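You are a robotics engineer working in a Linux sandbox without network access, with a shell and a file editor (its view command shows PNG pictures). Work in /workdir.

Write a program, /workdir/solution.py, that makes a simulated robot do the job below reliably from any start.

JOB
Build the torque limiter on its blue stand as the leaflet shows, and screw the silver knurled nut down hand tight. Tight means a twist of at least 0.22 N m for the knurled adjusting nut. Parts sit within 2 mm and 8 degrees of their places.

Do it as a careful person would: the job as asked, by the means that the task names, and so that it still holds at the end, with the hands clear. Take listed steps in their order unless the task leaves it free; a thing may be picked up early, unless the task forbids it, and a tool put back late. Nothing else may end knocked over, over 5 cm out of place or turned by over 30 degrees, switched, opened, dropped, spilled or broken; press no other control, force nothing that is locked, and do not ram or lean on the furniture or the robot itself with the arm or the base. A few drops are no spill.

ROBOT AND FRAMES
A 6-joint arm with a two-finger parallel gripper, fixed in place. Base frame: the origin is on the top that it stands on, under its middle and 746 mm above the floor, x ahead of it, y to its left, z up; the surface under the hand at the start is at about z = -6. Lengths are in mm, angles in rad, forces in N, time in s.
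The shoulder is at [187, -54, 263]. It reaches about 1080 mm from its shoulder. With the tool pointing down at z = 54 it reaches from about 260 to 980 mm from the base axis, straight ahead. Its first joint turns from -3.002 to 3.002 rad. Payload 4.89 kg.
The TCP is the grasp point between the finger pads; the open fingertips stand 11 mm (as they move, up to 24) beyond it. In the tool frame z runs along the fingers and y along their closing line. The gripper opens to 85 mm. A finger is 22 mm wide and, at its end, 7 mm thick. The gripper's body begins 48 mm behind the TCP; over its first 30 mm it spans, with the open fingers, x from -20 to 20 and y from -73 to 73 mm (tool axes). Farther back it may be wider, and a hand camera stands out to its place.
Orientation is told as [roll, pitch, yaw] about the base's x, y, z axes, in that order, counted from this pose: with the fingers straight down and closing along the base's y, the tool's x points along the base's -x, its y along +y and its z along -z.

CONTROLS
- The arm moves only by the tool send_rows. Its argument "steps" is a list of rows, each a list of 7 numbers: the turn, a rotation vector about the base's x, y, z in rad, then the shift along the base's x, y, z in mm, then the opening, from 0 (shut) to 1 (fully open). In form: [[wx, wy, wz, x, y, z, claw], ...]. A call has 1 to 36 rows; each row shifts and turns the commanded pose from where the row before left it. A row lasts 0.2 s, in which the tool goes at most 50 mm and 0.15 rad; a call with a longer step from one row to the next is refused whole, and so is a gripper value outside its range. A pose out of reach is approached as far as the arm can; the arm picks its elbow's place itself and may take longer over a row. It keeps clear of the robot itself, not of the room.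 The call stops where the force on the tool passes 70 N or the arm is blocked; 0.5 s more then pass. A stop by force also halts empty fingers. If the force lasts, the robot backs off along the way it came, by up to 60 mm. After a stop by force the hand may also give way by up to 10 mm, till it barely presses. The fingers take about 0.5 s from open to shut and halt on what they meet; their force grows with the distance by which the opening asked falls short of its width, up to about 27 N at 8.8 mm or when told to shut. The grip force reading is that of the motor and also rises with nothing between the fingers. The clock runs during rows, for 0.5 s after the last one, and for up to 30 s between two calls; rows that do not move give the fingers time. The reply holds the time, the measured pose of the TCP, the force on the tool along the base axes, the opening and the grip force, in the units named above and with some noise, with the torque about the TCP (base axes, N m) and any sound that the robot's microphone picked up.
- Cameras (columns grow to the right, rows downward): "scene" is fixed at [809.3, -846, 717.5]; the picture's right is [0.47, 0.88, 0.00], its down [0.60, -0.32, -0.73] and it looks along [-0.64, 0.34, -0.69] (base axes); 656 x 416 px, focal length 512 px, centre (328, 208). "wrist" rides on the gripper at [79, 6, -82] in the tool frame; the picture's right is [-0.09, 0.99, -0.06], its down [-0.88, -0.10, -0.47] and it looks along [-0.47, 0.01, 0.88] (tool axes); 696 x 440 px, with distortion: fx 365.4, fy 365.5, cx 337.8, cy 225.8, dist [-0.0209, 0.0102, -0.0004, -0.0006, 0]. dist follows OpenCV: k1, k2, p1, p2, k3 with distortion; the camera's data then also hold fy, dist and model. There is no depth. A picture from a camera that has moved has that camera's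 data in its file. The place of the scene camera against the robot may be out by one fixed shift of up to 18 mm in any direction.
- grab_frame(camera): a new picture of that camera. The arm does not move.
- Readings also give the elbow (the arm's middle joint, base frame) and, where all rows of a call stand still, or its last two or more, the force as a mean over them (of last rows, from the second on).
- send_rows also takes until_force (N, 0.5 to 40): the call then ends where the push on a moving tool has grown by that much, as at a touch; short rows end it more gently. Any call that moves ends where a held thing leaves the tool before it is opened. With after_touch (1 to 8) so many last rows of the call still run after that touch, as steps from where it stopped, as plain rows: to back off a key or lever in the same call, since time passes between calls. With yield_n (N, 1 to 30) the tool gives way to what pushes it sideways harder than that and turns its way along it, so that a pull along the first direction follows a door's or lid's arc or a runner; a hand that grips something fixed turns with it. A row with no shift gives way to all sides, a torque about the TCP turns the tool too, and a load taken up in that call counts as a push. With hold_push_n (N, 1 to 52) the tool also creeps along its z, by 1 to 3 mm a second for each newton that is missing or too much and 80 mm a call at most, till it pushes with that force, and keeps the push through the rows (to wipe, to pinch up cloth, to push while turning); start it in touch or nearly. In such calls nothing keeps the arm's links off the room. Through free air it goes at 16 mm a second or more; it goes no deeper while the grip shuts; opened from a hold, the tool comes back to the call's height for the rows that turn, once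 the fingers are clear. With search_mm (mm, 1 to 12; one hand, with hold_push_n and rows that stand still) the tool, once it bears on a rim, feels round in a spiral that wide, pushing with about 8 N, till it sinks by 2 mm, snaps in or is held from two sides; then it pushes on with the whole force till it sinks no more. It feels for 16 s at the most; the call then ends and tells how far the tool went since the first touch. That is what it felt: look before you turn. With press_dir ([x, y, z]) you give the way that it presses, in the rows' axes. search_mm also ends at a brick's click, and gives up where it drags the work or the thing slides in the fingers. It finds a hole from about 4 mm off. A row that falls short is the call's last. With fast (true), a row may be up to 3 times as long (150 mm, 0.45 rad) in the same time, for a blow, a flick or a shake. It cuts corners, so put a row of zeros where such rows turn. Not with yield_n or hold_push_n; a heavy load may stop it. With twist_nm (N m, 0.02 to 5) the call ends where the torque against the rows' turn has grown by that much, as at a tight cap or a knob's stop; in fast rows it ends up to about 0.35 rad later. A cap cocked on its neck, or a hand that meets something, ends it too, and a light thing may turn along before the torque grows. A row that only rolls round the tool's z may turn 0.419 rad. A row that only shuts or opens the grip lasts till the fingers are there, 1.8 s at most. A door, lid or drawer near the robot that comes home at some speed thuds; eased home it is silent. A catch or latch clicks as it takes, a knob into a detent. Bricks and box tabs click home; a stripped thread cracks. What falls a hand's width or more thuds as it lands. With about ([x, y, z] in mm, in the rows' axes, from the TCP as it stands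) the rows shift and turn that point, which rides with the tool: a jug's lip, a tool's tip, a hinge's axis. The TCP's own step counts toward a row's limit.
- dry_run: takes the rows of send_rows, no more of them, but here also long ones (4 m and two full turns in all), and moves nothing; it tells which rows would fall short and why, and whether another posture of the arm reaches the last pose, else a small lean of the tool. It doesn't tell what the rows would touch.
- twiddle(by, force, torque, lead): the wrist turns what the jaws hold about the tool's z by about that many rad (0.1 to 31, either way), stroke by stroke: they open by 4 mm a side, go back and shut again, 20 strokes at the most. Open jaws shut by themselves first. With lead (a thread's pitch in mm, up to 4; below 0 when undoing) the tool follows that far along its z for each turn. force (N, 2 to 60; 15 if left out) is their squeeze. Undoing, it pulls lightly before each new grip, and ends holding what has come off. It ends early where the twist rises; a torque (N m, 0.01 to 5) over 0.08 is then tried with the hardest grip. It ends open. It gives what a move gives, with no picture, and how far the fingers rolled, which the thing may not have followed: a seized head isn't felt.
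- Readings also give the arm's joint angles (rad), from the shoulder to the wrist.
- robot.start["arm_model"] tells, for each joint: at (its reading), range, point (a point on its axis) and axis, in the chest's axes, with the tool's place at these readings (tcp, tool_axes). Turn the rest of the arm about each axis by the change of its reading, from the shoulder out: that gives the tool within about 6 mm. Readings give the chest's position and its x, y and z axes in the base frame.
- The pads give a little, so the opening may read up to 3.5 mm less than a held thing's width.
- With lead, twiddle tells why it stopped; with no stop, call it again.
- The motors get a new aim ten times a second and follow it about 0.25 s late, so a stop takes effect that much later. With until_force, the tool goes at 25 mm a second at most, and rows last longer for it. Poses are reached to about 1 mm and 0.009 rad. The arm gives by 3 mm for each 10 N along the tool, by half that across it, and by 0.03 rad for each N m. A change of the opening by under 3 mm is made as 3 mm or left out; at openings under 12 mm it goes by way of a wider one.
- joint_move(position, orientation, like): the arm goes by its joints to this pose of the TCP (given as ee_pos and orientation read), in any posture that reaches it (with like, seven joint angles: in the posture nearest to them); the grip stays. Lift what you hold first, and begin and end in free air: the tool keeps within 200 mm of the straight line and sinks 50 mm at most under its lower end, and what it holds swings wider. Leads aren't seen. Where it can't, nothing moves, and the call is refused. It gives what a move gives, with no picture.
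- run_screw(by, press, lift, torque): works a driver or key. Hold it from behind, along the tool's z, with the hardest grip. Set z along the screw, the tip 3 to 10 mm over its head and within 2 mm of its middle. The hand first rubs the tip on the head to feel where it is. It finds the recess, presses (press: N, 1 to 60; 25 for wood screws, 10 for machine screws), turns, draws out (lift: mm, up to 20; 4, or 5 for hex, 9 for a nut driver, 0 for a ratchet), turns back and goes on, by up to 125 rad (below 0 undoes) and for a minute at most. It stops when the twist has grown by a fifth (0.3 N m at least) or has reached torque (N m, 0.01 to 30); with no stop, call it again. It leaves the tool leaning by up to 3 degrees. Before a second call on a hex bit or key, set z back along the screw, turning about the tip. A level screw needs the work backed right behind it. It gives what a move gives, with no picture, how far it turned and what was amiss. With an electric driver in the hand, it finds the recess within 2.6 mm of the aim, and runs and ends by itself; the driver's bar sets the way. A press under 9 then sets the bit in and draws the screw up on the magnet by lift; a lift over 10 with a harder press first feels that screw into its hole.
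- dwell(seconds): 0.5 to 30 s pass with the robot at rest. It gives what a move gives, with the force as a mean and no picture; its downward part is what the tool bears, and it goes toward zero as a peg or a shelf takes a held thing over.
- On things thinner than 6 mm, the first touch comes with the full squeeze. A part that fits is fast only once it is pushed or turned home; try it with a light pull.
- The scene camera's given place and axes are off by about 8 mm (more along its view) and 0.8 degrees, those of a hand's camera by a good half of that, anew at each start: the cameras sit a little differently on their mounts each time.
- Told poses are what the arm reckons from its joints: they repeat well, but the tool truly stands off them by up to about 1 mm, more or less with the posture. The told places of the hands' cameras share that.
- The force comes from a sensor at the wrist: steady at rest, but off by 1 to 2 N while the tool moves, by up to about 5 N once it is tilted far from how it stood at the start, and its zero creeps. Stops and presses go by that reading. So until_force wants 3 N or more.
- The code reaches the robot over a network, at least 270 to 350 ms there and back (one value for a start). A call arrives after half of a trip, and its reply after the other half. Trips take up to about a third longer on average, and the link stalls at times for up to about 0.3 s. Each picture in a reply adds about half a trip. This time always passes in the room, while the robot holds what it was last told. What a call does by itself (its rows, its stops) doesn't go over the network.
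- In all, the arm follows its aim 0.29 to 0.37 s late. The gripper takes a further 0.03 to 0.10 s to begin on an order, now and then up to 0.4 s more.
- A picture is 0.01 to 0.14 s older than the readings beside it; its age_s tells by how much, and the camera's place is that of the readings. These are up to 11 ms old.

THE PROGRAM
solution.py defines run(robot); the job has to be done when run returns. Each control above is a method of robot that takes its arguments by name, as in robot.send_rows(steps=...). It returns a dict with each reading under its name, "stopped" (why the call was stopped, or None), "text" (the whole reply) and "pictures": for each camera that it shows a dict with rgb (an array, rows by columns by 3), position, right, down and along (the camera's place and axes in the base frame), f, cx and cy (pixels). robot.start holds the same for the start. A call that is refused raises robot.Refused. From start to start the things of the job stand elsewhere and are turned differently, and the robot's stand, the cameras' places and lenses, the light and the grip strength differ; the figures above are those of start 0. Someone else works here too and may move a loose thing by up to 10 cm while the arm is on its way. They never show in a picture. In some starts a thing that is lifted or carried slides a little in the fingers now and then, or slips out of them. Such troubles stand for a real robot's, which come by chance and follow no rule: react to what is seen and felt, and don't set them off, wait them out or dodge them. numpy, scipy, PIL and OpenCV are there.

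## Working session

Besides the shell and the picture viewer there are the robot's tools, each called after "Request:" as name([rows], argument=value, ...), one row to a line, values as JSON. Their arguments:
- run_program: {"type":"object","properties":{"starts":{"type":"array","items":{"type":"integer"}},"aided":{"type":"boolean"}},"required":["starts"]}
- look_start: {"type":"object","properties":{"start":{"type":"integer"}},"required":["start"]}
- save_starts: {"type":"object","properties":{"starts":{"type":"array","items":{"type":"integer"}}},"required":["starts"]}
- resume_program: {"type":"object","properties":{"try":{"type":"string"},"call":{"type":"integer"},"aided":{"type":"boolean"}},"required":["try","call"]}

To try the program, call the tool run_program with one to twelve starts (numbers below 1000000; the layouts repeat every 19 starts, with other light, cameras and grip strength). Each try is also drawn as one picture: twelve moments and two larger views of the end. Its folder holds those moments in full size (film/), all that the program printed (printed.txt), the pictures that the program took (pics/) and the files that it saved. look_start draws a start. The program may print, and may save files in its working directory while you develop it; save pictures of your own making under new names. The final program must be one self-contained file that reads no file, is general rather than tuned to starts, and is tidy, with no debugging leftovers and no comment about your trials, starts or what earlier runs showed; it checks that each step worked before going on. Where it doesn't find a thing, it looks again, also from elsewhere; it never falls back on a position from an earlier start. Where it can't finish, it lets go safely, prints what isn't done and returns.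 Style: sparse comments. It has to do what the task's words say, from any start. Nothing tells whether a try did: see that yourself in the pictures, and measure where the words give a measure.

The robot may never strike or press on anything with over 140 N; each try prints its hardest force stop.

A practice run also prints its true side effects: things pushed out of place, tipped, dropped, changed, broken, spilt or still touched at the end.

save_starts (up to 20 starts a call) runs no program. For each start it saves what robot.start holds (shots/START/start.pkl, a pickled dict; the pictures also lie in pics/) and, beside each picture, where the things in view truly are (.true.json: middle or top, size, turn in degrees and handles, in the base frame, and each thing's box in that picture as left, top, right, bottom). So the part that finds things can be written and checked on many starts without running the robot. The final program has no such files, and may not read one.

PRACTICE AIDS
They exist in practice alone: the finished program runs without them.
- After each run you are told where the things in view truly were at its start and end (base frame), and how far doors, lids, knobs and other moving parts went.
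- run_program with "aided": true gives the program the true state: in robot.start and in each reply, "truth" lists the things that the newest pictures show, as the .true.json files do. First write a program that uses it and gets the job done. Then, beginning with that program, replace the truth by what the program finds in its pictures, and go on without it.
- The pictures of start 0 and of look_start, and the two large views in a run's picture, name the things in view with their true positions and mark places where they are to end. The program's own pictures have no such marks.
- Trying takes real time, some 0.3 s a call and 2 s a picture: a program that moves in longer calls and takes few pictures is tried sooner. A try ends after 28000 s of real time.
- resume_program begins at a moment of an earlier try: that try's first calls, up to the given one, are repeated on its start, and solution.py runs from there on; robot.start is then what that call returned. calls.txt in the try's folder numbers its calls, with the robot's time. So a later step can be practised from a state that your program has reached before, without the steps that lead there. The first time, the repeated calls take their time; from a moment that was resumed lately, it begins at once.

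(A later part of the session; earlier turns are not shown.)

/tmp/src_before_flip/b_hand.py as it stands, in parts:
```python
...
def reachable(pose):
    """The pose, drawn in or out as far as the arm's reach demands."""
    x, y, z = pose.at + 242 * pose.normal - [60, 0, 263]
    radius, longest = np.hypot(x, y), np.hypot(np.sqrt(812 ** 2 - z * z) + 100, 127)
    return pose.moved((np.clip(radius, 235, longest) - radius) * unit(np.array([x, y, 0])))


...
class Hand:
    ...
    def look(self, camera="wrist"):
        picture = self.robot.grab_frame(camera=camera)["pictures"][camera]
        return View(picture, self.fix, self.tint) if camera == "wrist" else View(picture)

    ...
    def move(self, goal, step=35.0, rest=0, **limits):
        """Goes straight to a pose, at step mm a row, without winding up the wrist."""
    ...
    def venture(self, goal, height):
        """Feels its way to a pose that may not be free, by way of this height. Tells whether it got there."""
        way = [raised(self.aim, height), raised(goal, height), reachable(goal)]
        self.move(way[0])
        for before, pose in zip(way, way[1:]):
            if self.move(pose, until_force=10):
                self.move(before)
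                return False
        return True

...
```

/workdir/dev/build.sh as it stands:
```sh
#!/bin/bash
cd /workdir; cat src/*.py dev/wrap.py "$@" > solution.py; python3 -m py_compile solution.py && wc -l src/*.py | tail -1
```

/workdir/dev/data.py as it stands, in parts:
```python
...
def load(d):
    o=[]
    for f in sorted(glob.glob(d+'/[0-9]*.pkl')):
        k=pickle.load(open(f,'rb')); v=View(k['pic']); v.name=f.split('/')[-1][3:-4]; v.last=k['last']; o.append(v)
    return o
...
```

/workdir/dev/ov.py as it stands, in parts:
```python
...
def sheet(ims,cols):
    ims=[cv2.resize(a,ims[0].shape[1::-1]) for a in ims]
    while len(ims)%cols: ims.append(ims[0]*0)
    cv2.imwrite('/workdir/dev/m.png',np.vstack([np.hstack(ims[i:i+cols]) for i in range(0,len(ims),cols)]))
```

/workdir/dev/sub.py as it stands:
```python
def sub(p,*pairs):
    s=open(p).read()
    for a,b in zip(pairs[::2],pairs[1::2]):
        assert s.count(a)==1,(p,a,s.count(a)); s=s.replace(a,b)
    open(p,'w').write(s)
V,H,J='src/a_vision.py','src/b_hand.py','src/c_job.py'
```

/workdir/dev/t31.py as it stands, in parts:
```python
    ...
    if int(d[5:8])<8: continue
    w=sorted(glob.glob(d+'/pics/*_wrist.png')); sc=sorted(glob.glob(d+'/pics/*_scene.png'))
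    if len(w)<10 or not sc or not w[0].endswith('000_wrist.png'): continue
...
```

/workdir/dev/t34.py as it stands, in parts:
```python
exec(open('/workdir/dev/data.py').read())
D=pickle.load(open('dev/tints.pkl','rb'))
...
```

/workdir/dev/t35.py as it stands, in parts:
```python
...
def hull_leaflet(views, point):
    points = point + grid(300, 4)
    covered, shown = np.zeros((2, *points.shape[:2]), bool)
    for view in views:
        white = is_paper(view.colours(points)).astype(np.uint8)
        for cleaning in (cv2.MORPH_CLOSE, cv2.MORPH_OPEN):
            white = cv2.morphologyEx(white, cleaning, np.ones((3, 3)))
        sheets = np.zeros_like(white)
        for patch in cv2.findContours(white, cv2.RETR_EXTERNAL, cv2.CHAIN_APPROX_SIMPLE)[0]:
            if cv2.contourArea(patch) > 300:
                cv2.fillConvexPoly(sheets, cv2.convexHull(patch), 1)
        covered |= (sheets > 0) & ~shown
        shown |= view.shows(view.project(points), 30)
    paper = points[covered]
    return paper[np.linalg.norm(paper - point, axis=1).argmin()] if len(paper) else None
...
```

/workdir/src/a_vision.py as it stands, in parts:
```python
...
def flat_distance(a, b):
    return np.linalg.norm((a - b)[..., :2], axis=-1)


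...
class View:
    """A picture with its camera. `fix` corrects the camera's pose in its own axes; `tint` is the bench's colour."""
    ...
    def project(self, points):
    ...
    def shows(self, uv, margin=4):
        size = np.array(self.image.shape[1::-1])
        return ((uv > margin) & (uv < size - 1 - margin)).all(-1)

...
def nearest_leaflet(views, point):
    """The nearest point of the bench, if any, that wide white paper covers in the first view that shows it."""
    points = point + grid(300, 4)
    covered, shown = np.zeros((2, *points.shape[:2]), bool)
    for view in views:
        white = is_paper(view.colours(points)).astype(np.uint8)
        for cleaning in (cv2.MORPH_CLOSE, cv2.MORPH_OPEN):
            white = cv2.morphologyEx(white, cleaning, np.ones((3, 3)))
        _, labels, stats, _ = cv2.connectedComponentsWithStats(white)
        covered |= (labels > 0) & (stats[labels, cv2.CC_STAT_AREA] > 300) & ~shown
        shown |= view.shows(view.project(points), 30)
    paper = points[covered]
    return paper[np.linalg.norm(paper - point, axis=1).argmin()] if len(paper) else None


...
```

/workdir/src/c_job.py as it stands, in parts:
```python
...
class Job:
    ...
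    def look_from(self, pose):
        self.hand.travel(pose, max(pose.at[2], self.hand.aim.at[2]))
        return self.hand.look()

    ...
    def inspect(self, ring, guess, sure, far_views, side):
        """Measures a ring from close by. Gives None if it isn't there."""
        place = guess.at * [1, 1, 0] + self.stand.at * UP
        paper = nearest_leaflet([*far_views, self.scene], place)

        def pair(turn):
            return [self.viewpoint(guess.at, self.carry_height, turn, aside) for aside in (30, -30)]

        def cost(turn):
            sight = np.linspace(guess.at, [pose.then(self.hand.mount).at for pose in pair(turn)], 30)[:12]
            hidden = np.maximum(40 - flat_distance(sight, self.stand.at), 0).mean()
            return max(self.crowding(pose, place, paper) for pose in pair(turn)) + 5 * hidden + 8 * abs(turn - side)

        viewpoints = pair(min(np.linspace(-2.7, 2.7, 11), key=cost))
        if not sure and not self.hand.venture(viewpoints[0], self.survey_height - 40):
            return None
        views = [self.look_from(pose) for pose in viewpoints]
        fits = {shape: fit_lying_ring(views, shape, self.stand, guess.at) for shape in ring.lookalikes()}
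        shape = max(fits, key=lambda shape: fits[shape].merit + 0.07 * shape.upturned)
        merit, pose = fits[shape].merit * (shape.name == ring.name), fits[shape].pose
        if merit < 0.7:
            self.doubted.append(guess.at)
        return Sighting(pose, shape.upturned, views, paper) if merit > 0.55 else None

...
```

```bash
cd /workdir && python3 - <<'E'
exec(open('dev/sub.py').read())
sub(V,'''        _, labels, stats, _ = cv2.connectedComponentsWithStats(white)
        covered |= (labels > 0) & (stats[labels, cv2.CC_STAT_AREA] > 300) & ~shown
''','''        for patch in cv2.findContours(white, cv2.RETR_EXTERNAL, cv2.CHAIN_APPROX_SIMPLE)[0]:
            if cv2.contourArea(patch) > 300:
                covered |= (cv2.fillConvexPoly(np.zeros_like(white), cv2.convexHull(patch), 1) > 0) & ~shown
''',
'''that wide white paper covers in the first view''','''that a wide white sheet covers in the first view''')
sub(H,"if self.move(pose, until_force=10):\n                self.move(before)","if self.move(pose, until_force=6):\n                self.move(before)")
sub(J,'''        paper = nearest_leaflet([*far_views, self.scene], place)

''','''        paper = nearest_leaflet([*far_views, self.scene], place)
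        if not sure and paper is not None and flat_distance(paper, place) < 10:
            return None

''',
'''        viewpoints = pair(min(np.linspace(-2.7, 2.7, 11), key=cost))
        if not sure and not self.hand.venture(viewpoints[0], self.survey_height - 40):
            return None
        views = [self.look_from(pose) for pose in viewpoints]
''','''        first, second = pair(min(np.linspace(-2.7, 2.7, 11), key=cost))
        if not sure and not self.hand.venture(first, self.survey_height - 40):
            return None
        views = [self.look_from(first)]
        if self.hand.move(reachable(second), rest=1, until_force=6):
            self.hand.move(reachable(first))
            return None
        views.append(self.hand.look())
''')
E
dev/build.sh
```

```text
 1212 total
```

Request:
run_program(starts=[247,253,254,255])

```text
start 247: the program ran to its end; ended at 793 s after 323 calls; force stops 0; side effects: none; picture: runs/041_start247/film.png
truly, at the start (base frame, mm): limiter stand middle [174.0, -526.0, 34.0], turned -176.0 degrees; friction lining middle [406.0, -602.0, 20.0], turned -40.0 degrees; bronze centre bush middle [471.0, -666.0, 21.0], turned -32.0 degrees; plate sprocket middle [343.0, -666.0, 21.0], turned -45.0 degrees; friction lining middle [406.0, -730.0, 20.0], turned 155.0 degrees; pressure plate middle [279.0, -733.0, 21.0], turned -32.0 degrees; knurled adjusting nut middle [110.0, -666.0, 2.0], turned 91.0 degrees; coupling stand middle [24.0, -415.0, 43.0], turned 138.0 degrees; coupling leaflet middle [-284.0, -528.0, 128.0], turned 139.0 degrees; upper coupling hub middle [-92.0, -307.0, 24.0], turned 138.0 degrees; limiter leaflet middle [82.0, -859.0, 128.0], turned 137.0 degrees; scrap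 tray middle [-208.0, -366.0, 7.0], turned 138.0 degrees; new spider middle [-34.0, -243.0, 14.0], turned 138.0 degrees; parts board middle [-97.0, -244.0, 4.0], turned 138.0 degrees
truly, at the end (base frame, mm): limiter stand middle [174.0, -526.0, 34.0], turned -176.0 degrees; plate sprocket middle [174.0, -527.0, 51.0], turned -56.0 degrees; friction lining middle [174.0, -526.0, 56.0], turned 142.0 degrees; pressure plate middle [174.0, -526.0, 61.0], turned 5.0 degrees; knurled adjusting nut middle [174.0, -526.0, 72.0], turned 0.0 degrees; coupling stand middle [24.0, -415.0, 43.0], turned 138.0 degrees; parts board middle [375.0, -698.0, 7.0], turned 135.0 degrees; limiter leaflet middle [82.0, -859.0, 128.0], turned 137.0 degrees; upper coupling hub middle [-92.0, -307.0, 24.0], turned 138.0 degrees; new spider middle [-34.0, -243.0, 14.0], turned 138.0 degrees; parts board middle [-97.0, -244.0, 4.0], turned 138.0 degrees
The nut has to be taken again: it isn't between the fingers
The nut has to be taken again: stopped in row 3: the held thing left the tool; the commanded pose is now the measured one
The nut has to be taken again: it lay upside down and was turned over
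The torque limiter is built and its nut is tight.

start 253: the program ran to its end; ended at 653 s after 253 calls; force stops 0; side effects: none; picture: runs/041_start253/film.png
truly, at the start (base frame, mm): limiter stand middle [618.0, -668.0, 40.0], turned 24.0 degrees; friction lining middle [568.0, -528.0, 26.0], turned -86.0 degrees; bronze centre bush middle [359.0, -523.0, 27.0], turned -78.0 degrees; plate sprocket middle [483.0, -567.0, 27.0], turned 119.0 degrees; friction lining middle [399.0, -606.0, 26.0], turned 123.0 degrees; pressure plate middle [444.0, -483.0, 27.0], turned 163.0 degrees; knurled adjusting nut middle [646.0, -532.0, 8.0], turned 145.0 degrees; parts board middle [463.0, -524.0, 13.0], turned -64.0 degrees; wooden mallet middle [421.0, -290.0, 31.0], turned 43.0 degrees
truly, at the end (base frame, mm): limiter stand middle [618.0, -668.0, 40.0], turned 24.0 degrees; friction lining middle [618.0, -668.0, 63.0], turned -92.0 degrees; plate sprocket middle [618.0, -669.0, 58.0], turned 124.0 degrees; pressure plate middle [618.0, -668.0, 68.0], turned -156.0 degrees; knurled adjusting nut middle [618.0, -668.0, 80.0], turned -98.0 degrees; coupling stand middle [774.0, -818.0, 50.0], turned -49.0 degrees; parts board middle [462.0, -524.0, 13.0], turned -64.0 degrees; limiter leaflet middle [737.0, -405.0, 129.0], turned -44.0 degrees
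The torque limiter is built and its nut is tight.

start 254: the program ran to its end; ended at 655 s after 252 calls; force stops 0; side effects: none; picture: runs/041_start254/film.png
truly, at the start (base frame, mm): limiter stand middle [226.0, 462.0, 35.0], turned -113.0 degrees; friction lining middle [164.0, 634.0, 22.0], turned 75.0 degrees; bronze centre bush middle [181.0, 719.0, 23.0], turned -116.0 degrees; plate sprocket middle [251.0, 618.0, 23.0], turned 64.0 degrees; friction lining middle [267.0, 704.0, 22.0], turned -97.0 degrees; pressure plate middle [338.0, 604.0, 23.0], turned 86.0 degrees; knurled adjusting nut middle [242.0, 817.0, 5.0], turned -43.0 degrees; coupling leaflet middle [585.0, 117.0, 132.0], turned -87.0 degrees; coupling stand middle [276.0, 273.0, 47.0], turned -81.0 degrees; upper coupling hub middle [278.0, 101.0, 28.0], turned -89.0 degrees; scrap tray middle [418.0, 54.0, 9.0], turned -87.0 degrees; limiter leaflet middle [533.0, 603.0, 132.0], turned -93.0 degrees; new spider middle [193.0, 99.0, 17.0], turned -89.0 degrees; parts board middle [236.0, 55.0, 7.0], turned -89.0 degrees
truly, at the end (base frame, mm): limiter stand middle [225.0, 461.0, 35.0], turned -113.0 degrees; friction lining middle [225.0, 461.0, 57.0], turned 64.0 degrees; plate sprocket middle [226.0, 462.0, 52.0], turned 67.0 degrees; pressure plate middle [226.0, 461.0, 62.0], turned 68.0 degrees; knurled adjusting nut middle [225.0, 461.0, 73.0], turned -92.0 degrees; coupling stand middle [276.0, 273.0, 47.0], turned -81.0 degrees; parts board middle [258.0, 661.0, 10.0], turned -100.0 degrees; limiter leaflet middle [533.0, 603.0, 132.0], turned -93.0 degrees; upper coupling hub middle [278.0, 101.0, 28.0], turned -89.0 degrees; new spider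 middle [193.0, 99.0, 17.0], turned -89.0 degrees; parts board middle [236.0, 55.0, 7.0], turned -89.0 degrees
The torque limiter is built and its nut is tight.

start 255: the program ran to its end; ended at 638 s after 258 calls; force stops 0; side effects: none; picture: runs/041_start255/film.png
truly, at the start (base frame, mm): limiter stand middle [641.0, -550.0, 32.0], turned 37.0 degrees; friction lining middle [373.0, -602.0, 18.0], turned -50.0 degrees; bronze centre bush middle [315.0, -531.0, 19.0], turned 125.0 degrees; plate sprocket middle [444.0, -546.0, 19.0], turned -66.0 degrees; friction lining middle [516.0, -486.0, 18.0], turned -57.0 degrees; pressure plate middle [386.0, -474.0, 19.0], turned -25.0 degrees; knurled adjusting nut middle [350.0, -386.0, 0.0], turned -135.0 degrees; parts board middle [415.0, -509.0, 6.0], turned -51.0 degrees; wooden mallet middle [441.0, -164.0, 21.0], turned 93.0 degrees
truly, at the end (base frame, mm): limiter stand middle [641.0, -550.0, 32.0], turned 37.0 degrees; plate sprocket middle [641.0, -550.0, 50.0], turned -63.0 degrees; friction lining middle [641.0, -550.0, 55.0], turned -54.0 degrees; pressure plate middle [641.0, -550.0, 60.0], turned 36.0 degrees; knurled adjusting nut middle [641.0, -550.0, 71.0], turned 162.0 degrees; coupling stand middle [812.0, -622.0, 42.0], turned -42.0 degrees; parts board middle [415.0, -509.0, 6.0], turned -51.0 degrees; limiter leaflet middle [724.0, -257.0, 115.0], turned -37.0 degrees; new spider middle [845.0, -839.0, 12.0], turned -38.0 degrees; coupling leaflet middle [1052.0, -522.0, 115.0], turned -38.0 degrees; parts board middle [908.0, -833.0, 2.0], turned -38.0 degrees; scrap tray middle [1010.0, -704.0, 4.0], turned -38.0 degrees
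The torque limiter is built and its nut is tight.
```

```bash
cd /workdir && grep -c ' u6 ' runs/041_*/log.txt; grep ' u6 ' runs/041_*/log.txt | grep -E 'row' | head; awk '/^> add  nut/{p=1} p' runs/041_start247/log.txt | grep -E '^(>|<|!) (inspect|nearest|turn_over|screw_down|rel press)|twid' | cut -c1-190; grep -h '< fit_lying_ring' runs/041_start25*/log.txt | awk '{print $5,$7}' | tr '\n' ' '; cat src/*.py > solution.py; python3 -m py_compile solution.py; echo; awk 'length>120' solution.py | wc -l; grep -nE 'pickle|open\(|truth|log\(' solution.py; md5sum solution.py; cp solution.py final_v3.py
```

```text
runs/041_start247/log.txt:11
runs/041_start253/log.txt:6
runs/041_start254/log.txt:6
runs/041_start255/log.txt:6
> inspect  nut P([ 108.8 -833.2   34.4] y0.0 l[0. 0.]) False [V40, V41] 0 #206
< nearest_leaflet [V40, V41, V1] [ 108.83 -833.24   -5.9 ] = [ 108.83 -833.24   -5.9 ]
> inspect  nut P([ 110.5 -667.8   10.2] y-0.0 l[0. 0.]) False [V40, V41] 0 #206
< nearest_leaflet [V40, V41, V1] [ 110.46 -667.82   -5.9 ] = [  78.46 -731.82   -5.9 ]
< inspect = [P([ 110.8 -666.2   10.2] y-0.0 l[0. 0.]), False, [V42, V43], [  78.46 -731.82   -5.9 ]]
> inspect  nut P([ 141.9 -713.6   10.2] y-0.0 l[0. 0.]) True [V44, V45] 0 #224
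< nearest_leaflet [V44, V45, V1] [ 141.95 -713.57   -5.9 ] = [ 105.95 -753.57   -5.9 ]
< inspect = [P([ 141.7 -713.3   10.2] y-0.0 l[0. 0.]), False, [V46, V47], [ 105.95 -753.57   -5.9 ]]
> inspect  nut P([ 107.3 -702.8   10.2] y-0.2 l[0. 0.]) True [V48, V49] 0 #242
< nearest_leaflet [V48, V49, V1] [ 107.26 -702.84   -5.9 ] = [  91.26 -738.84   -5.9 ]
< inspect = [P([ 107.2 -702.9   10.2] y-4.2 l[0. 0.]), True, [V50, V51], [  91.26 -738.84   -5.9 ]]
> turn_over  nut #253
< nearest_leaflet [V1] [ 174.58 -526.5    -5.9 ] = [  42.58 -718.5    -5.9 ]
> inspect  nut P([ 234.7 -557.4   30.4] y-0.3 l[0. 0.]) True [V53, V54] 0 #284
< nearest_leaflet [V53, V54, V1] [ 234.66 -557.41   -5.9 ] = [  86.66 -737.41   -5.9 ]
< inspect = [P([ 234.4 -557.2   30.4] y-0.0 l[0. 0.]), False, [V55, V56], [  86.66 -737.41   -5.9 ]]
> screw_down  nut 80.79 #304
     . 310 twid  b10 f20 t0.35 l1.51 t 732.8 [174.2, -526.0, 91.7] [0.003, 0.001, -1.927] F [0.4, 0.4, -0.8] [-0.06, 0.03, 0.01] o 63.3  10.001
     . 313 twid  b10 f20 t0.35 l1.51 t 776.1 [174.6, -526.2, 92.5] [-0.007, 0.005, -2.796] F [-0.8, 0.4, -1.1] [-0.08, -0.14, 0.01] o 62.6 the twist at the wrist rose to the tor 8.465
< screw_down = True
< rel press_on -0.2
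lining [0.96, bush [0.91, sprocket [0.87, lining [0.93, plate [0.92, nut [0.00, nut [0.00, plate [0.00, nut [1.00, nut [0.66, lining [0.92, bush [0.83, sprocket [0.76, lining [0.88, plate [0.86, nut [0.00, nut [0.00, plate [0.00, nut [0.98, nut [0.70, lining [0.90, bush [0.96, sprocket [0.82, lining [0.95, plate [0.93, nut [0.00, nut [0.00, plate [0.00, nut [1.00, nut [0.73, 
0
228:        plain = (level > 55) & (level < 215) & (np.ptp(np.log(pixels / hue), axis=1) < spread)
423:        return np.log(np.maximum(colours, 0.02)) @ np.array([[3, 0, 0], [-3, 2, 1], [0, -2, 0]])
d770847c88e54515807823881bef58ed  solution.py
```

View /workdir/runs/041_start247/film.png

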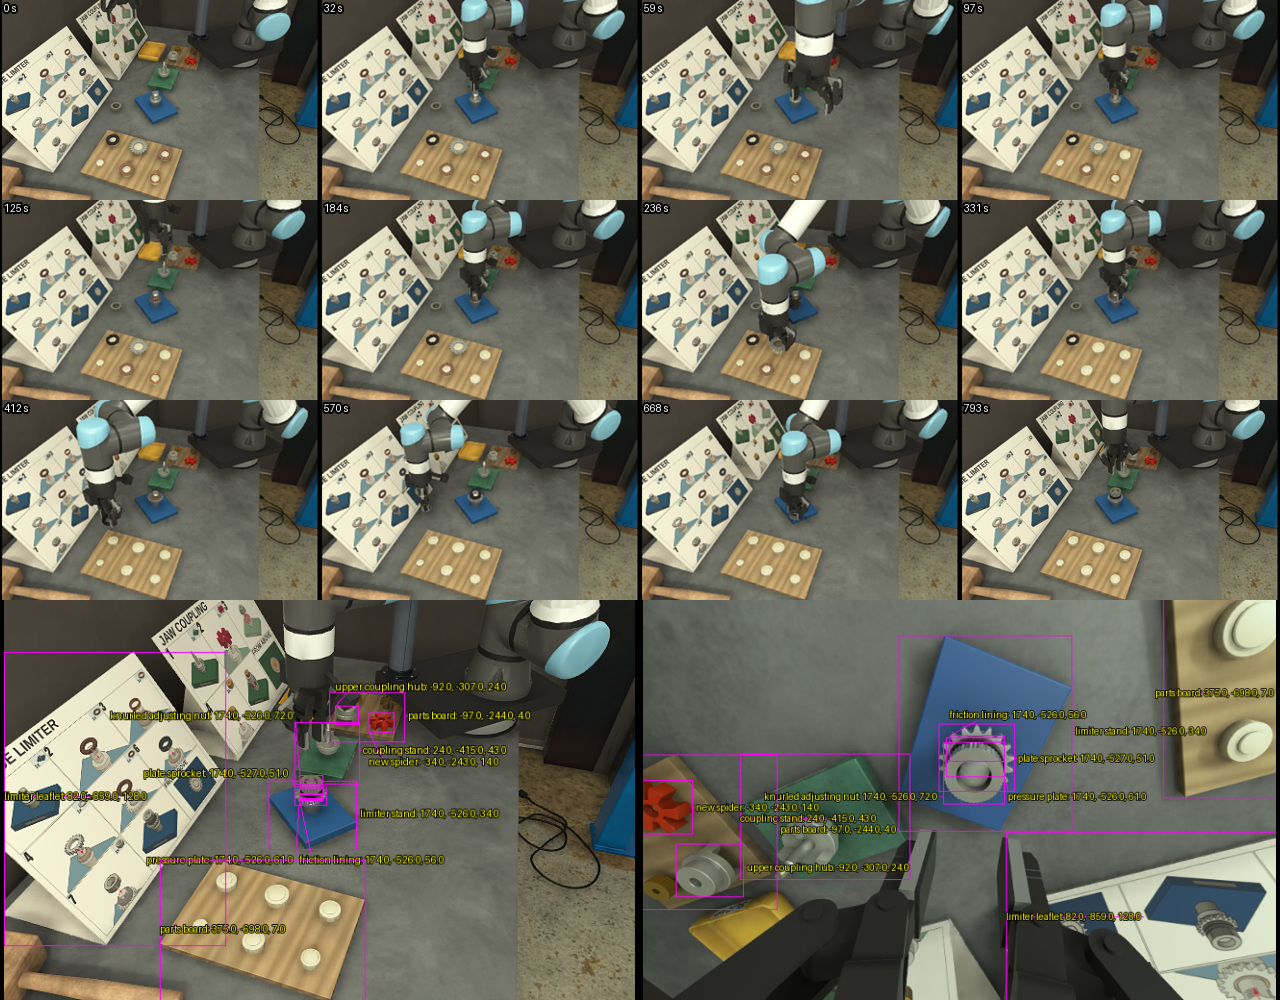

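Request:
run_program(starts=[256,257,258,259,260,261,262,263,264,265,266,267])

```text
start 256: the program ran to its end; ended at 634 s after 247 calls; force stops 0; side effects: none; picture: runs/042_start256/film.png
truly, at the start (base frame, mm): limiter stand middle [137.0, 867.0, 33.0], turned -140.0 degrees; friction lining middle [228.0, 662.0, 20.0], turned -86.0 degrees; bronze centre bush middle [218.0, 573.0, 21.0], turned 81.0 degrees; plate sprocket middle [140.0, 674.0, 21.0], turned -93.0 degrees; friction lining middle [52.0, 685.0, 20.0], turned -83.0 degrees; pressure plate middle [128.0, 584.0, 21.0], turned 128.0 degrees; knurled adjusting nut middle [319.0, 648.0, 2.0], turned 33.0 degrees; parts board middle [134.0, 628.0, 7.0], turned 83.0 degrees; wooden mallet middle [-84.0, 458.0, 26.0], turned -178.0 degrees
truly, at the end (base frame, mm): limiter stand middle [137.0, 867.0, 33.0], turned -140.0 degrees; friction lining middle [137.0, 867.0, 56.0], turned -76.0 degrees; plate sprocket middle [136.0, 867.0, 51.0], turned -100.0 degrees; pressure plate middle [137.0, 867.0, 61.0], turned -141.0 degrees; knurled adjusting nut middle [137.0, 867.0, 72.0], turned -33.0 degrees; coupling stand middle [212.0, 1030.0, 45.0], turned 122.0 degrees; limiter leaflet middle [-114.0, 758.0, 132.0], turned 82.0 degrees; parts board middle [133.0, 628.0, 7.0], turned 83.0 degrees; upper coupling hub middle [248.0, 1196.0, 23.0], turned 69.0 degrees; new spider middle [331.0, 1164.0, 15.0], turned 69.0 degrees; coupling leaflet middle [-53.0, 1224.0, 132.0], turned 82.0 degrees; parts board middle [306.0, 1224.0, 4.0], turned 69.0 degrees
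The torque limiter is built and its nut is tight.

start 257: the program ran to its end; ended at 688 s after 265 calls; force stops 0; side effects: none; picture: runs/042_start257/film.png
truly, at the start (base frame, mm): limiter stand middle [494.0, -107.0, 35.0], turned 158.0 degrees; friction lining middle [633.0, -37.0, 22.0], turned 39.0 degrees; bronze centre bush middle [701.0, 14.0, 23.0], turned 39.0 degrees; plate sprocket middle [684.0, -104.0, 23.0], turned -128.0 degrees; friction lining middle [734.0, -173.0, 22.0], turned 42.0 degrees; pressure plate middle [751.0, -53.0, 23.0], turned 70.0 degrees; knurled adjusting nut middle [617.0, -268.0, 5.0], turned 13.0 degrees; limiter leaflet middle [703.0, -417.0, 131.0], turned -169.0 degrees; coupling leaflet middle [242.0, -528.0, 131.0], turned -168.0 degrees; coupling stand middle [302.0, -219.0, 46.0], turned -168.0 degrees; upper coupling hub middle [144.0, -250.0, 28.0], turned -168.0 degrees; scrap tray middle [128.0, -381.0, 10.0], turned -168.0 degrees
truly, at the end (base frame, mm): limiter stand middle [493.0, -106.0, 35.0], turned 159.0 degrees; friction lining middle [493.0, -106.0, 55.0], turned 30.0 degrees; plate sprocket middle [493.0, -106.0, 51.0], turned -142.0 degrees; pressure plate middle [493.0, -106.0, 60.0], turned -22.0 degrees; knurled adjusting nut middle [493.0, -106.0, 70.0], turned 126.0 degrees; coupling stand middle [302.0, -219.0, 46.0], turned -168.0 degrees; parts board middle [717.0, -78.0, 10.0], turned -143.0 degrees; limiter leaflet middle [703.0, -417.0, 131.0], turned -169.0 degrees; upper coupling hub middle [144.0, -250.0, 28.0], turned -168.0 degrees; new spider middle [126.0, -170.0, 17.0], turned -168.0 degrees
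The nut has to be taken again: it isn't between the fingers
The torque limiter is built and its nut is tight.

start 258: the program ran to its end; ended at 639 s after 246 calls; force stops 0; side effects: none; picture: runs/042_start258/film.png
truly, at the start (base frame, mm): limiter stand middle [571.0, -236.0, 35.0], turned 67.0 degrees; friction lining middle [719.0, -135.0, 21.0], turned 16.0 degrees; bronze centre bush middle [808.0, -131.0, 22.0], turned 0.0 degrees; plate sprocket middle [721.0, -222.0, 22.0], turned 172.0 degrees; friction lining middle [724.0, -315.0, 21.0], turned 156.0 degrees; pressure plate middle [811.0, -220.0, 22.0], turned 19.0 degrees; knurled adjusting nut middle [909.0, -219.0, 3.0], turned 101.0 degrees
truly, at the end (base frame, mm): limiter stand middle [570.0, -236.0, 35.0], turned 67.0 degrees; friction lining middle [571.0, -236.0, 57.0], turned -3.0 degrees; plate sprocket middle [571.0, -236.0, 52.0], turned 148.0 degrees; pressure plate middle [570.0, -236.0, 62.0], turned 67.0 degrees; knurled adjusting nut middle [570.0, -236.0, 73.0], turned -88.0 degrees; parts board middle [767.0, -222.0, 9.0], turned -178.0 degrees; coupling stand middle [374.0, -281.0, 44.0], turned 176.0 degrees; limiter leaflet middle [731.0, -494.0, 130.0], turned -173.0 degrees; upper coupling hub middle [193.0, -285.0, 26.0], turned -174.0 degrees; new spider middle [184.0, -202.0, 15.0], turned -174.0 degrees
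The torque limiter is built and its nut is tight.

start 259: the program ran to its end; ended at 672 s after 261 calls; force stops 0; side effects: none; picture: runs/042_start259/film.png
truly, at the start (base frame, mm): limiter stand middle [471.0, -107.0, 31.0], turned -40.0 degrees; friction lining middle [672.0, -191.0, 18.0], turned 170.0 degrees; bronze centre bush middle [767.0, -22.0, 19.0], turned 171.0 degrees; plate sprocket middle [676.0, -106.0, 19.0], turned 18.0 degrees; friction lining middle [764.0, -110.0, 18.0], turned 175.0 degrees; pressure plate middle [680.0, -19.0, 19.0], turned -149.0 degrees; knurled adjusting nut middle [546.0, -317.0, 1.0], turned 96.0 degrees; coupling stand middle [298.0, -268.0, 44.0], turned 175.0 degrees; coupling leaflet middle [197.0, -564.0, 122.0], turned -171.0 degrees; upper coupling hub middle [117.0, -282.0, 22.0], turned -171.0 degrees; limiter leaflet middle [664.0, -461.0, 122.0], turned -168.0 degrees; scrap tray middle [91.0, -410.0, 6.0], turned -171.0 degrees; new spider middle [103.0, -198.0, 13.0], turned -171.0 degrees; parts board middle [65.0, -247.0, 3.0], turned -171.0 degrees
truly, at the end (base frame, mm): limiter stand middle [392.0, -84.0, 31.0], turned -42.0 degrees; friction lining middle [392.0, -84.0, 53.0], turned 172.0 degrees; plate sprocket middle [392.0, -85.0, 48.0], turned -3.0 degrees; pressure plate middle [392.0, -84.0, 58.0], turned 137.0 degrees; knurled adjusting nut middle [392.0, -84.0, 68.0], turned 27.0 degrees; coupling stand middle [298.0, -268.0, 44.0], turned 175.0 degrees; parts board middle [720.0, -107.0, 6.0], turned 178.0 degrees; parts board middle [65.0, -247.0, 3.0], turned -171.0 degrees
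The stand has to be measured again: the pictures of the stand don't agree
The torque limiter is built and its nut is tight.

start 260: the program ran to its end; ended at 644 s after 255 calls; force stops 0; side effects: none; picture: runs/042_start260/film.png
truly, at the start (base frame, mm): limiter stand middle [542.0, -157.0, 38.0], turned -26.0 degrees; friction lining middle [692.0, -31.0, 24.0], turned 14.0 degrees; bronze centre bush middle [787.0, -6.0, 25.0], turned -163.0 degrees; plate sprocket middle [716.0, -123.0, 25.0], turned -161.0 degrees; friction lining middle [809.0, -101.0, 24.0], turned 7.0 degrees; pressure plate middle [738.0, -221.0, 25.0], turned 52.0 degrees; knurled adjusting nut middle [828.0, 18.0, 17.0], turned 90.0 degrees; coupling leaflet middle [277.0, -516.0, 134.0], turned -168.0 degrees; scrap tray middle [165.0, -367.0, 9.0], turned -168.0 degrees; coupling stand middle [340.0, -197.0, 44.0], turned -172.0 degrees; upper coupling hub middle [181.0, -235.0, 24.0], turned -168.0 degrees; parts board middle [131.0, -205.0, 5.0], turned -168.0 degrees; new spider middle [165.0, -158.0, 15.0], turned -168.0 degrees; limiter leaflet middle [721.0, -401.0, 134.0], turned -169.0 degrees
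truly, at the end (base frame, mm): limiter stand middle [541.0, -157.0, 38.0], turned -26.0 degrees; friction lining middle [541.0, -157.0, 63.0], turned 2.0 degrees; plate sprocket middle [541.0, -157.0, 57.0], turned 173.0 degrees; pressure plate middle [541.0, -157.0, 68.0], turned -26.0 degrees; knurled adjusting nut middle [541.0, -157.0, 80.0], turned 36.0 degrees; coupling stand middle [340.0, -197.0, 44.0], turned -172.0 degrees; parts board middle [763.0, -113.0, 10.0], turned -166.0 degrees; limiter leaflet middle [721.0, -401.0, 134.0], turned -169.0 degrees; upper coupling hub middle [181.0, -235.0, 24.0], turned -168.0 degrees; new spider middle [165.0, -158.0, 15.0], turned -168.0 degrees
The torque limiter is built and its nut is tight.

start 261: the program ran to its end; ended at 731 s after 264 calls; force stops 0; side effects: none; picture: runs/042_start261/film.png
truly, at the start (base frame, mm): limiter stand middle [878.0, 127.0, 32.0], turned -79.0 degrees; friction lining middle [711.0, -132.0, 18.0], turned -11.0 degrees; bronze centre bush middle [617.0, -132.0, 19.0], turned -177.0 degrees; plate sprocket middle [712.0, -38.0, 19.0], turned 2.0 degrees; friction lining middle [618.0, -38.0, 18.0], turned 11.0 degrees; pressure plate middle [711.0, 55.0, 19.0], turned 57.0 degrees; knurled adjusting nut middle [551.0, 54.0, 3.0], turned -17.0 degrees; parts board middle [665.0, -38.0, 5.0], turned 0.0 degrees; wooden mallet middle [407.0, 162.0, 23.0], turned 81.0 degrees
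truly, at the end (base frame, mm): limiter stand middle [878.0, 127.0, 32.0], turned -79.0 degrees; plate sprocket middle [877.0, 126.0, 50.0], turned 0.0 degrees; friction lining middle [878.0, 126.0, 56.0], turned 19.0 degrees; pressure plate middle [877.0, 126.0, 61.0], turned 100.0 degrees; knurled adjusting nut middle [878.0, 127.0, 72.0], turned 75.0 degrees; coupling stand middle [1054.0, 83.0, 42.0], turned 7.0 degrees; limiter leaflet middle [732.0, 324.0, 115.0], turned 15.0 degrees; parts board middle [665.0, -38.0, 5.0], turned 0.0 degrees; coupling leaflet middle [1149.0, 400.0, 115.0], turned 9.0 degrees; scrap tray middle [1256.0, 247.0, 3.0], turned 9.0 degrees
The torque limiter is built and its nut is tight.

start 262: the program ran to its end; ended at 669 s after 275 calls; force stops 0; side effects: none; picture: runs/042_start262/film.png
truly, at the start (base frame, mm): limiter stand middle [206.0, 429.0, 33.0], turned 31.0 degrees; friction lining middle [60.0, 544.0, 20.0], turned 125.0 degrees; bronze centre bush middle [36.0, 631.0, 21.0], turned 118.0 degrees; plate sprocket middle [146.0, 567.0, 21.0], turned 84.0 degrees; friction lining middle [234.0, 587.0, 20.0], turned -69.0 degrees; pressure plate middle [123.0, 654.0, 21.0], turned 154.0 degrees; knurled adjusting nut middle [74.0, 738.0, 2.0], turned 22.0 degrees
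truly, at the end (base frame, mm): limiter stand middle [109.0, 402.0, 33.0], turned 38.0 degrees; friction lining middle [108.0, 402.0, 56.0], turned 118.0 degrees; plate sprocket middle [109.0, 402.0, 51.0], turned 77.0 degrees; pressure plate middle [109.0, 401.0, 61.0], turned -142.0 degrees; knurled adjusting nut middle [109.0, 402.0, 72.0], turned -7.0 degrees; coupling stand middle [254.0, 270.0, 42.0], turned -65.0 degrees; parts board middle [135.0, 611.0, 7.0], turned -75.0 degrees; limiter leaflet middle [420.0, 626.0, 129.0], turned -79.0 degrees; new spider middle [177.0, 54.0, 15.0], turned -78.0 degrees; upper coupling hub middle [265.0, 73.0, 25.0], turned -78.0 degrees; parts board middle [231.0, 16.0, 4.0], turned -78.0 degrees
The stand has to be measured again: the pictures of the stand don't agree
The nut has to be taken again: stopped in row 3: the held thing left the tool; the commanded pose is now the measured one
The torque limiter is built and its nut is tight.

start 263: the program ran to its end; ended at 969 s after 213 calls; force stops 0; side effects: none; picture: runs/042_start263/film.png
truly, at the start (base frame, mm): limiter stand middle [767.0, -417.0, 39.0], turned 70.0 degrees; friction lining middle [546.0, -378.0, 25.0], turned -28.0 degrees; bronze centre bush middle [485.0, -307.0, 26.0], turned -59.0 degrees; plate sprocket middle [619.0, -316.0, 26.0], turned -45.0 degrees; friction lining middle [690.0, -251.0, 25.0], turned 115.0 degrees; pressure plate middle [558.0, -245.0, 26.0], turned -7.0 degrees; knurled adjusting nut middle [481.0, -384.0, 16.0], turned -173.0 degrees
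truly, at the end (base frame, mm): limiter stand middle [767.0, -417.0, 39.0], turned 70.0 degrees; friction lining middle [767.0, -417.0, 52.0], turned -26.0 degrees; bronze centre bush middle [664.0, -363.0, 14.0], turned 61.0 degrees; plate sprocket middle [619.0, -316.0, 26.0], turned -45.0 degrees; friction lining middle [690.0, -251.0, 25.0], turned 115.0 degrees; pressure plate middle [558.0, -245.0, 26.0], turned -11.0 degrees; knurled adjusting nut middle [481.0, -384.0, 16.0], turned -173.0 degrees; parts board middle [588.0, -280.0, 12.0], turned -49.0 degrees; coupling stand middle [895.0, -560.0, 45.0], turned -39.0 degrees; limiter leaflet middle [828.0, -113.0, 135.0], turned -43.0 degrees
The bush has to be taken again: stopped in row 8: the held thing left the tool; the commanded pose is now the measured one
Not finished: the bush wasn't found. Still to be fitted: bush, sprocket, lining, plate, nut.

start 264: the program ran to its end; ended at 616 s after 256 calls; force stops 0; side effects: none; picture: runs/042_start264/film.png
truly, at the start (base frame, mm): limiter stand middle [909.0, 52.0, 32.0], turned -142.0 degrees; friction lining middle [714.0, -95.0, 20.0], turned 178.0 degrees; bronze centre bush middle [630.0, -102.0, 21.0], turned 8.0 degrees; plate sprocket middle [706.0, -10.0, 21.0], turned -170.0 degrees; friction lining middle [698.0, 71.0, 20.0], turned -173.0 degrees; pressure plate middle [623.0, -18.0, 21.0], turned -132.0 degrees; knurled adjusting nut middle [708.0, -173.0, 3.0], turned -111.0 degrees; parts board middle [664.0, -14.0, 8.0], turned 5.0 degrees
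truly, at the end (base frame, mm): limiter stand middle [909.0, 52.0, 32.0], turned -142.0 degrees; plate sprocket middle [909.0, 52.0, 48.0], turned 178.0 degrees; friction lining middle [908.0, 52.0, 53.0], turned -175.0 degrees; pressure plate middle [908.0, 52.0, 58.0], turned -142.0 degrees; knurled adjusting nut middle [909.0, 52.0, 68.0], turned 120.0 degrees; coupling stand middle [1096.0, 78.0, 45.0], turned 14.0 degrees; parts board middle [664.0, -15.0, 8.0], turned 6.0 degrees; limiter leaflet middle [702.0, 276.0, 126.0], turned 13.0 degrees; upper coupling hub middle [1249.0, 116.0, 27.0], turned 14.0 degrees; new spider middle [1271.0, 30.0, 17.0], turned 14.0 degrees; coupling leaflet middle [1147.0, 388.0, 126.0], turned 14.0 degrees; parts board middle [1306.0, 84.0, 6.0], turned 14.0 degrees
The torque limiter is built and its nut is tight.

start 265: the program ran to its end; ended at 608 s after 248 calls; force stops 0; side effects: none; picture: runs/042_start265/film.png
truly, at the start (base frame, mm): limiter stand middle [69.0, 881.0, 36.0], turned 18.0 degrees; friction lining middle [186.0, 673.0, 23.0], turned -88.0 degrees; bronze centre bush middle [185.0, 584.0, 23.0], turned -73.0 degrees; plate sprocket middle [97.0, 675.0, 24.0], turned 71.0 degrees; friction lining middle [94.0, 584.0, 23.0], turned -83.0 degrees; pressure plate middle [8.0, 677.0, 24.0], turned 125.0 degrees; knurled adjusting nut middle [271.0, 662.0, 5.0], turned -63.0 degrees; lid middle [-160.0, 222.0, 138.0], turned 107.0 degrees; wooden mallet middle [-57.0, 377.0, 26.0], turned -172.0 degrees; parts board middle [96.0, 630.0, 10.0], turned 89.0 degrees; limiter leaflet middle [-183.0, 699.0, 129.0], turned 95.0 degrees; bench oil can middle [-160.0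, 222.0, 71.0], turned 107.0 degrees
truly, at the end (base frame, mm): limiter stand middle [69.0, 881.0, 36.0], turned 18.0 degrees; plate sprocket middle [69.0, 881.0, 53.0], turned 78.0 degrees; friction lining middle [69.0, 881.0, 58.0], turned -82.0 degrees; pressure plate middle [69.0, 881.0, 63.0], turned -162.0 degrees; knurled adjusting nut middle [69.0, 881.0, 74.0], turned -19.0 degrees; coupling stand middle [76.0, 1059.0, 45.0], turned 94.0 degrees; parts board middle [96.0, 630.0, 10.0], turned 89.0 degrees; limiter leaflet middle [-183.0, 699.0, 129.0], turned 95.0 degrees; upper coupling hub middle [66.0, 1218.0, 26.0], turned 94.0 degrees; new spider middle [151.0, 1225.0, 17.0], turned 94.0 degrees; coupling leaflet middle [-221.0, 1161.0, 129.0], turned 94.0 degrees; parts board middle [105.0, 1267.0, 7.0], turned 94.0 degrees; scrap tray middle [-59.0, 1254.0, 8.0], turned 94.0 degrees
The torque limiter is built and its nut is tight.

start 266: the program ran to its end; ended at 644 s after 267 calls; force stops 0; side effects: none; picture: runs/042_start266/film.png
truly, at the start (base frame, mm): limiter stand middle [174.0, -526.0, 34.0], turned -176.0 degrees; friction lining middle [406.0, -602.0, 20.0], turned -40.0 degrees; bronze centre bush middle [471.0, -666.0, 21.0], turned -32.0 degrees; plate sprocket middle [343.0, -666.0, 21.0], turned -45.0 degrees; friction lining middle [406.0, -730.0, 20.0], turned 155.0 degrees; pressure plate middle [279.0, -733.0, 21.0], turned -32.0 degrees; knurled adjusting nut middle [110.0, -666.0, 2.0], turned 91.0 degrees; coupling stand middle [24.0, -415.0, 43.0], turned 138.0 degrees; upper coupling hub middle [-92.0, -307.0, 24.0], turned 138.0 degrees; new spider middle [-34.0, -243.0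, 14.0], turned 138.0 degrees; coupling leaflet middle [-284.0, -528.0, 128.0], turned 139.0 degrees; parts board middle [-97.0, -244.0, 4.0], turned 138.0 degrees; scrap tray middle [-208.0, -366.0, 7.0], turned 138.0 degrees; cracked spider middle [-101.0, -172.0, 14.0], turned 138.0 degrees; limiter leaflet middle [82.0, -859.0, 128.0], turned 137.0 degrees
truly, at the end (base frame, mm): limiter stand middle [174.0, -526.0, 34.0], turned -176.0 degrees; friction lining middle [173.0, -526.0, 56.0], turned -58.0 degrees; plate sprocket middle [174.0, -526.0, 51.0], turned -56.0 degrees; pressure plate middle [173.0, -526.0, 61.0], turned 4.0 degrees; knurled adjusting nut middle [174.0, -526.0, 72.0], turned 109.0 degrees; coupling stand middle [24.0, -415.0, 43.0], turned 138.0 degrees; parts board middle [375.0, -698.0, 7.0], turned 135.0 degrees; limiter leaflet middle [82.0, -859.0, 128.0], turned 137.0 degrees; upper coupling hub middle [-92.0, -307.0, 24.0], turned 138.0 degrees; new spider middle [-34.0, -243.0, 14.0], turned 138.0 degrees; parts board middle [-97.0, -244.0, 4.0], turned 138.0 degrees
The nut has to be taken again: stopped in row 3: the held thing left the tool; the commanded pose is now the measured one
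The torque limiter is built and its nut is tight.

start 267: the program ran to its end; ended at 641 s after 255 calls; force stops 0; side effects: none; picture: runs/042_start267/film.png
truly, at the start (base frame, mm): limiter stand middle [548.0, -229.0, 38.0], turned -133.0 degrees; friction lining middle [724.0, -195.0, 24.0], turned -15.0 degrees; bronze centre bush middle [820.0, -188.0, 25.0], turned -4.0 degrees; plate sprocket middle [731.0, -291.0, 25.0], turned -177.0 degrees; friction lining middle [826.0, -283.0, 24.0], turned 25.0 degrees; pressure plate middle [739.0, -388.0, 25.0], turned 53.0 degrees; knurled adjusting nut middle [863.0, -425.0, 18.0], turned 145.0 degrees; coupling leaflet middle [204.0, -597.0, 136.0], turned 176.0 degrees; upper coupling hub middle [193.0, -307.0, 25.0], turned 176.0 degrees; scrap tray middle [136.0, -423.0, 9.0], turned 176.0 degrees; coupling stand middle [388.0, -332.0, 47.0], turned 136.0 degrees; new spider middle [200.0, -217.0, 18.0], turned 176.0 degrees; parts board middle [149.0, -258.0, 7.0], turned 176.0 degrees; cracked spider middle [102.0, -207.0, 18.0], turned 176.0 degrees
truly, at the end (base frame, mm): limiter stand middle [547.0, -228.0, 38.0], turned -132.0 degrees; friction lining middle [548.0, -228.0, 62.0], turned -24.0 degrees; plate sprocket middle [548.0, -229.0, 57.0], turned 167.0 degrees; pressure plate middle [548.0, -228.0, 68.0], turned 48.0 degrees; knurled adjusting nut middle [547.0, -228.0, 79.0], turned -96.0 degrees; coupling stand middle [388.0, -332.0, 47.0], turned 136.0 degrees; parts board middle [779.0, -288.0, 11.0], turned -176.0 degrees; new spider middle [200.0, -217.0, 18.0], turned 176.0 degrees; upper coupling hub middle [193.0, -307.0, 25.0], turned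 176.0 degrees; limiter leaflet middle [673.0, -603.0, 136.0], turned 176.0 degrees; parts board middle [149.0, -258.0, 7.0], turned 176.0 degrees
The torque limiter is built and its nut is tight.
```

```bash
cd /workdir && cat > dev/t36.py <<'E'
exec(open('/workdir/dev/data.py').read())
d='runs/042_start263'; P=np.array([664,-363,14.]); ims=[]
for f in sorted(glob.glob(d+'/pics/*_wrist.png'))[15:]:
    j=json.load(open(f[:-4]+'.json')); a=cv2.imread(f); j['rgb']=a[:,:,::-1]; v=View(j); uv=v.project(P)
    if not v.shows(uv,20): continue
    h=int(45*365/np.linalg.norm(v.at-P)); c=cv2.getRectSubPix(a,(2*h,2*h),tuple(map(float,uv))); c=cv2.resize(c,(160,160),interpolation=cv2.INTER_CUBIC)
    cv2.putText(c,f[-13:-10]+' z%d'%v.at[2],(2,12),0,.4,(0,255,255),1); ims.append(c)
ims=ims[:32]
while len(ims)%8: ims.append(ims[0]*0)
cv2.imwrite('dev/m.png',np.vstack([np.hstack(ims[i:i+8]) for i in range(0,len(ims),8)]))
E
python3 dev/t36.py; grep -n grab runs/042_start263/calls.txt | awk '{print $1}' | cut -d: -f1 | tr '\n' ' '; ls runs/042_start263/pics/*wrist.png | xargs -n1 basename | cut -c1-3 | tr '\n' ' '
```

```text
1 2 3 6 8 10 12 14 22 24 27 29 38 40 57 59 62 64 76 78 80 82 87 89 94 96 101 103 108 110 113 115 118 120 122 124 129 131 136 138 140 142 145 147 150 152 154 156 161 163 165 167 170 172 174 176 181 183 186 188 190 192 195 197 199 201 204 206 209 211 000 001 007 009 012 015 017 028 031 035 038 050 053 075 077 081 083 098 100 103 105 111 114 120 122 128 130 137 139 143 145 149 151 154 156 162 164 170 172 175 177 180 182 186 188 191 193 198 200 203 205 208 210 213 215 220 222 226 228 230 232 236 238 240 242 246 248 251 253 
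```

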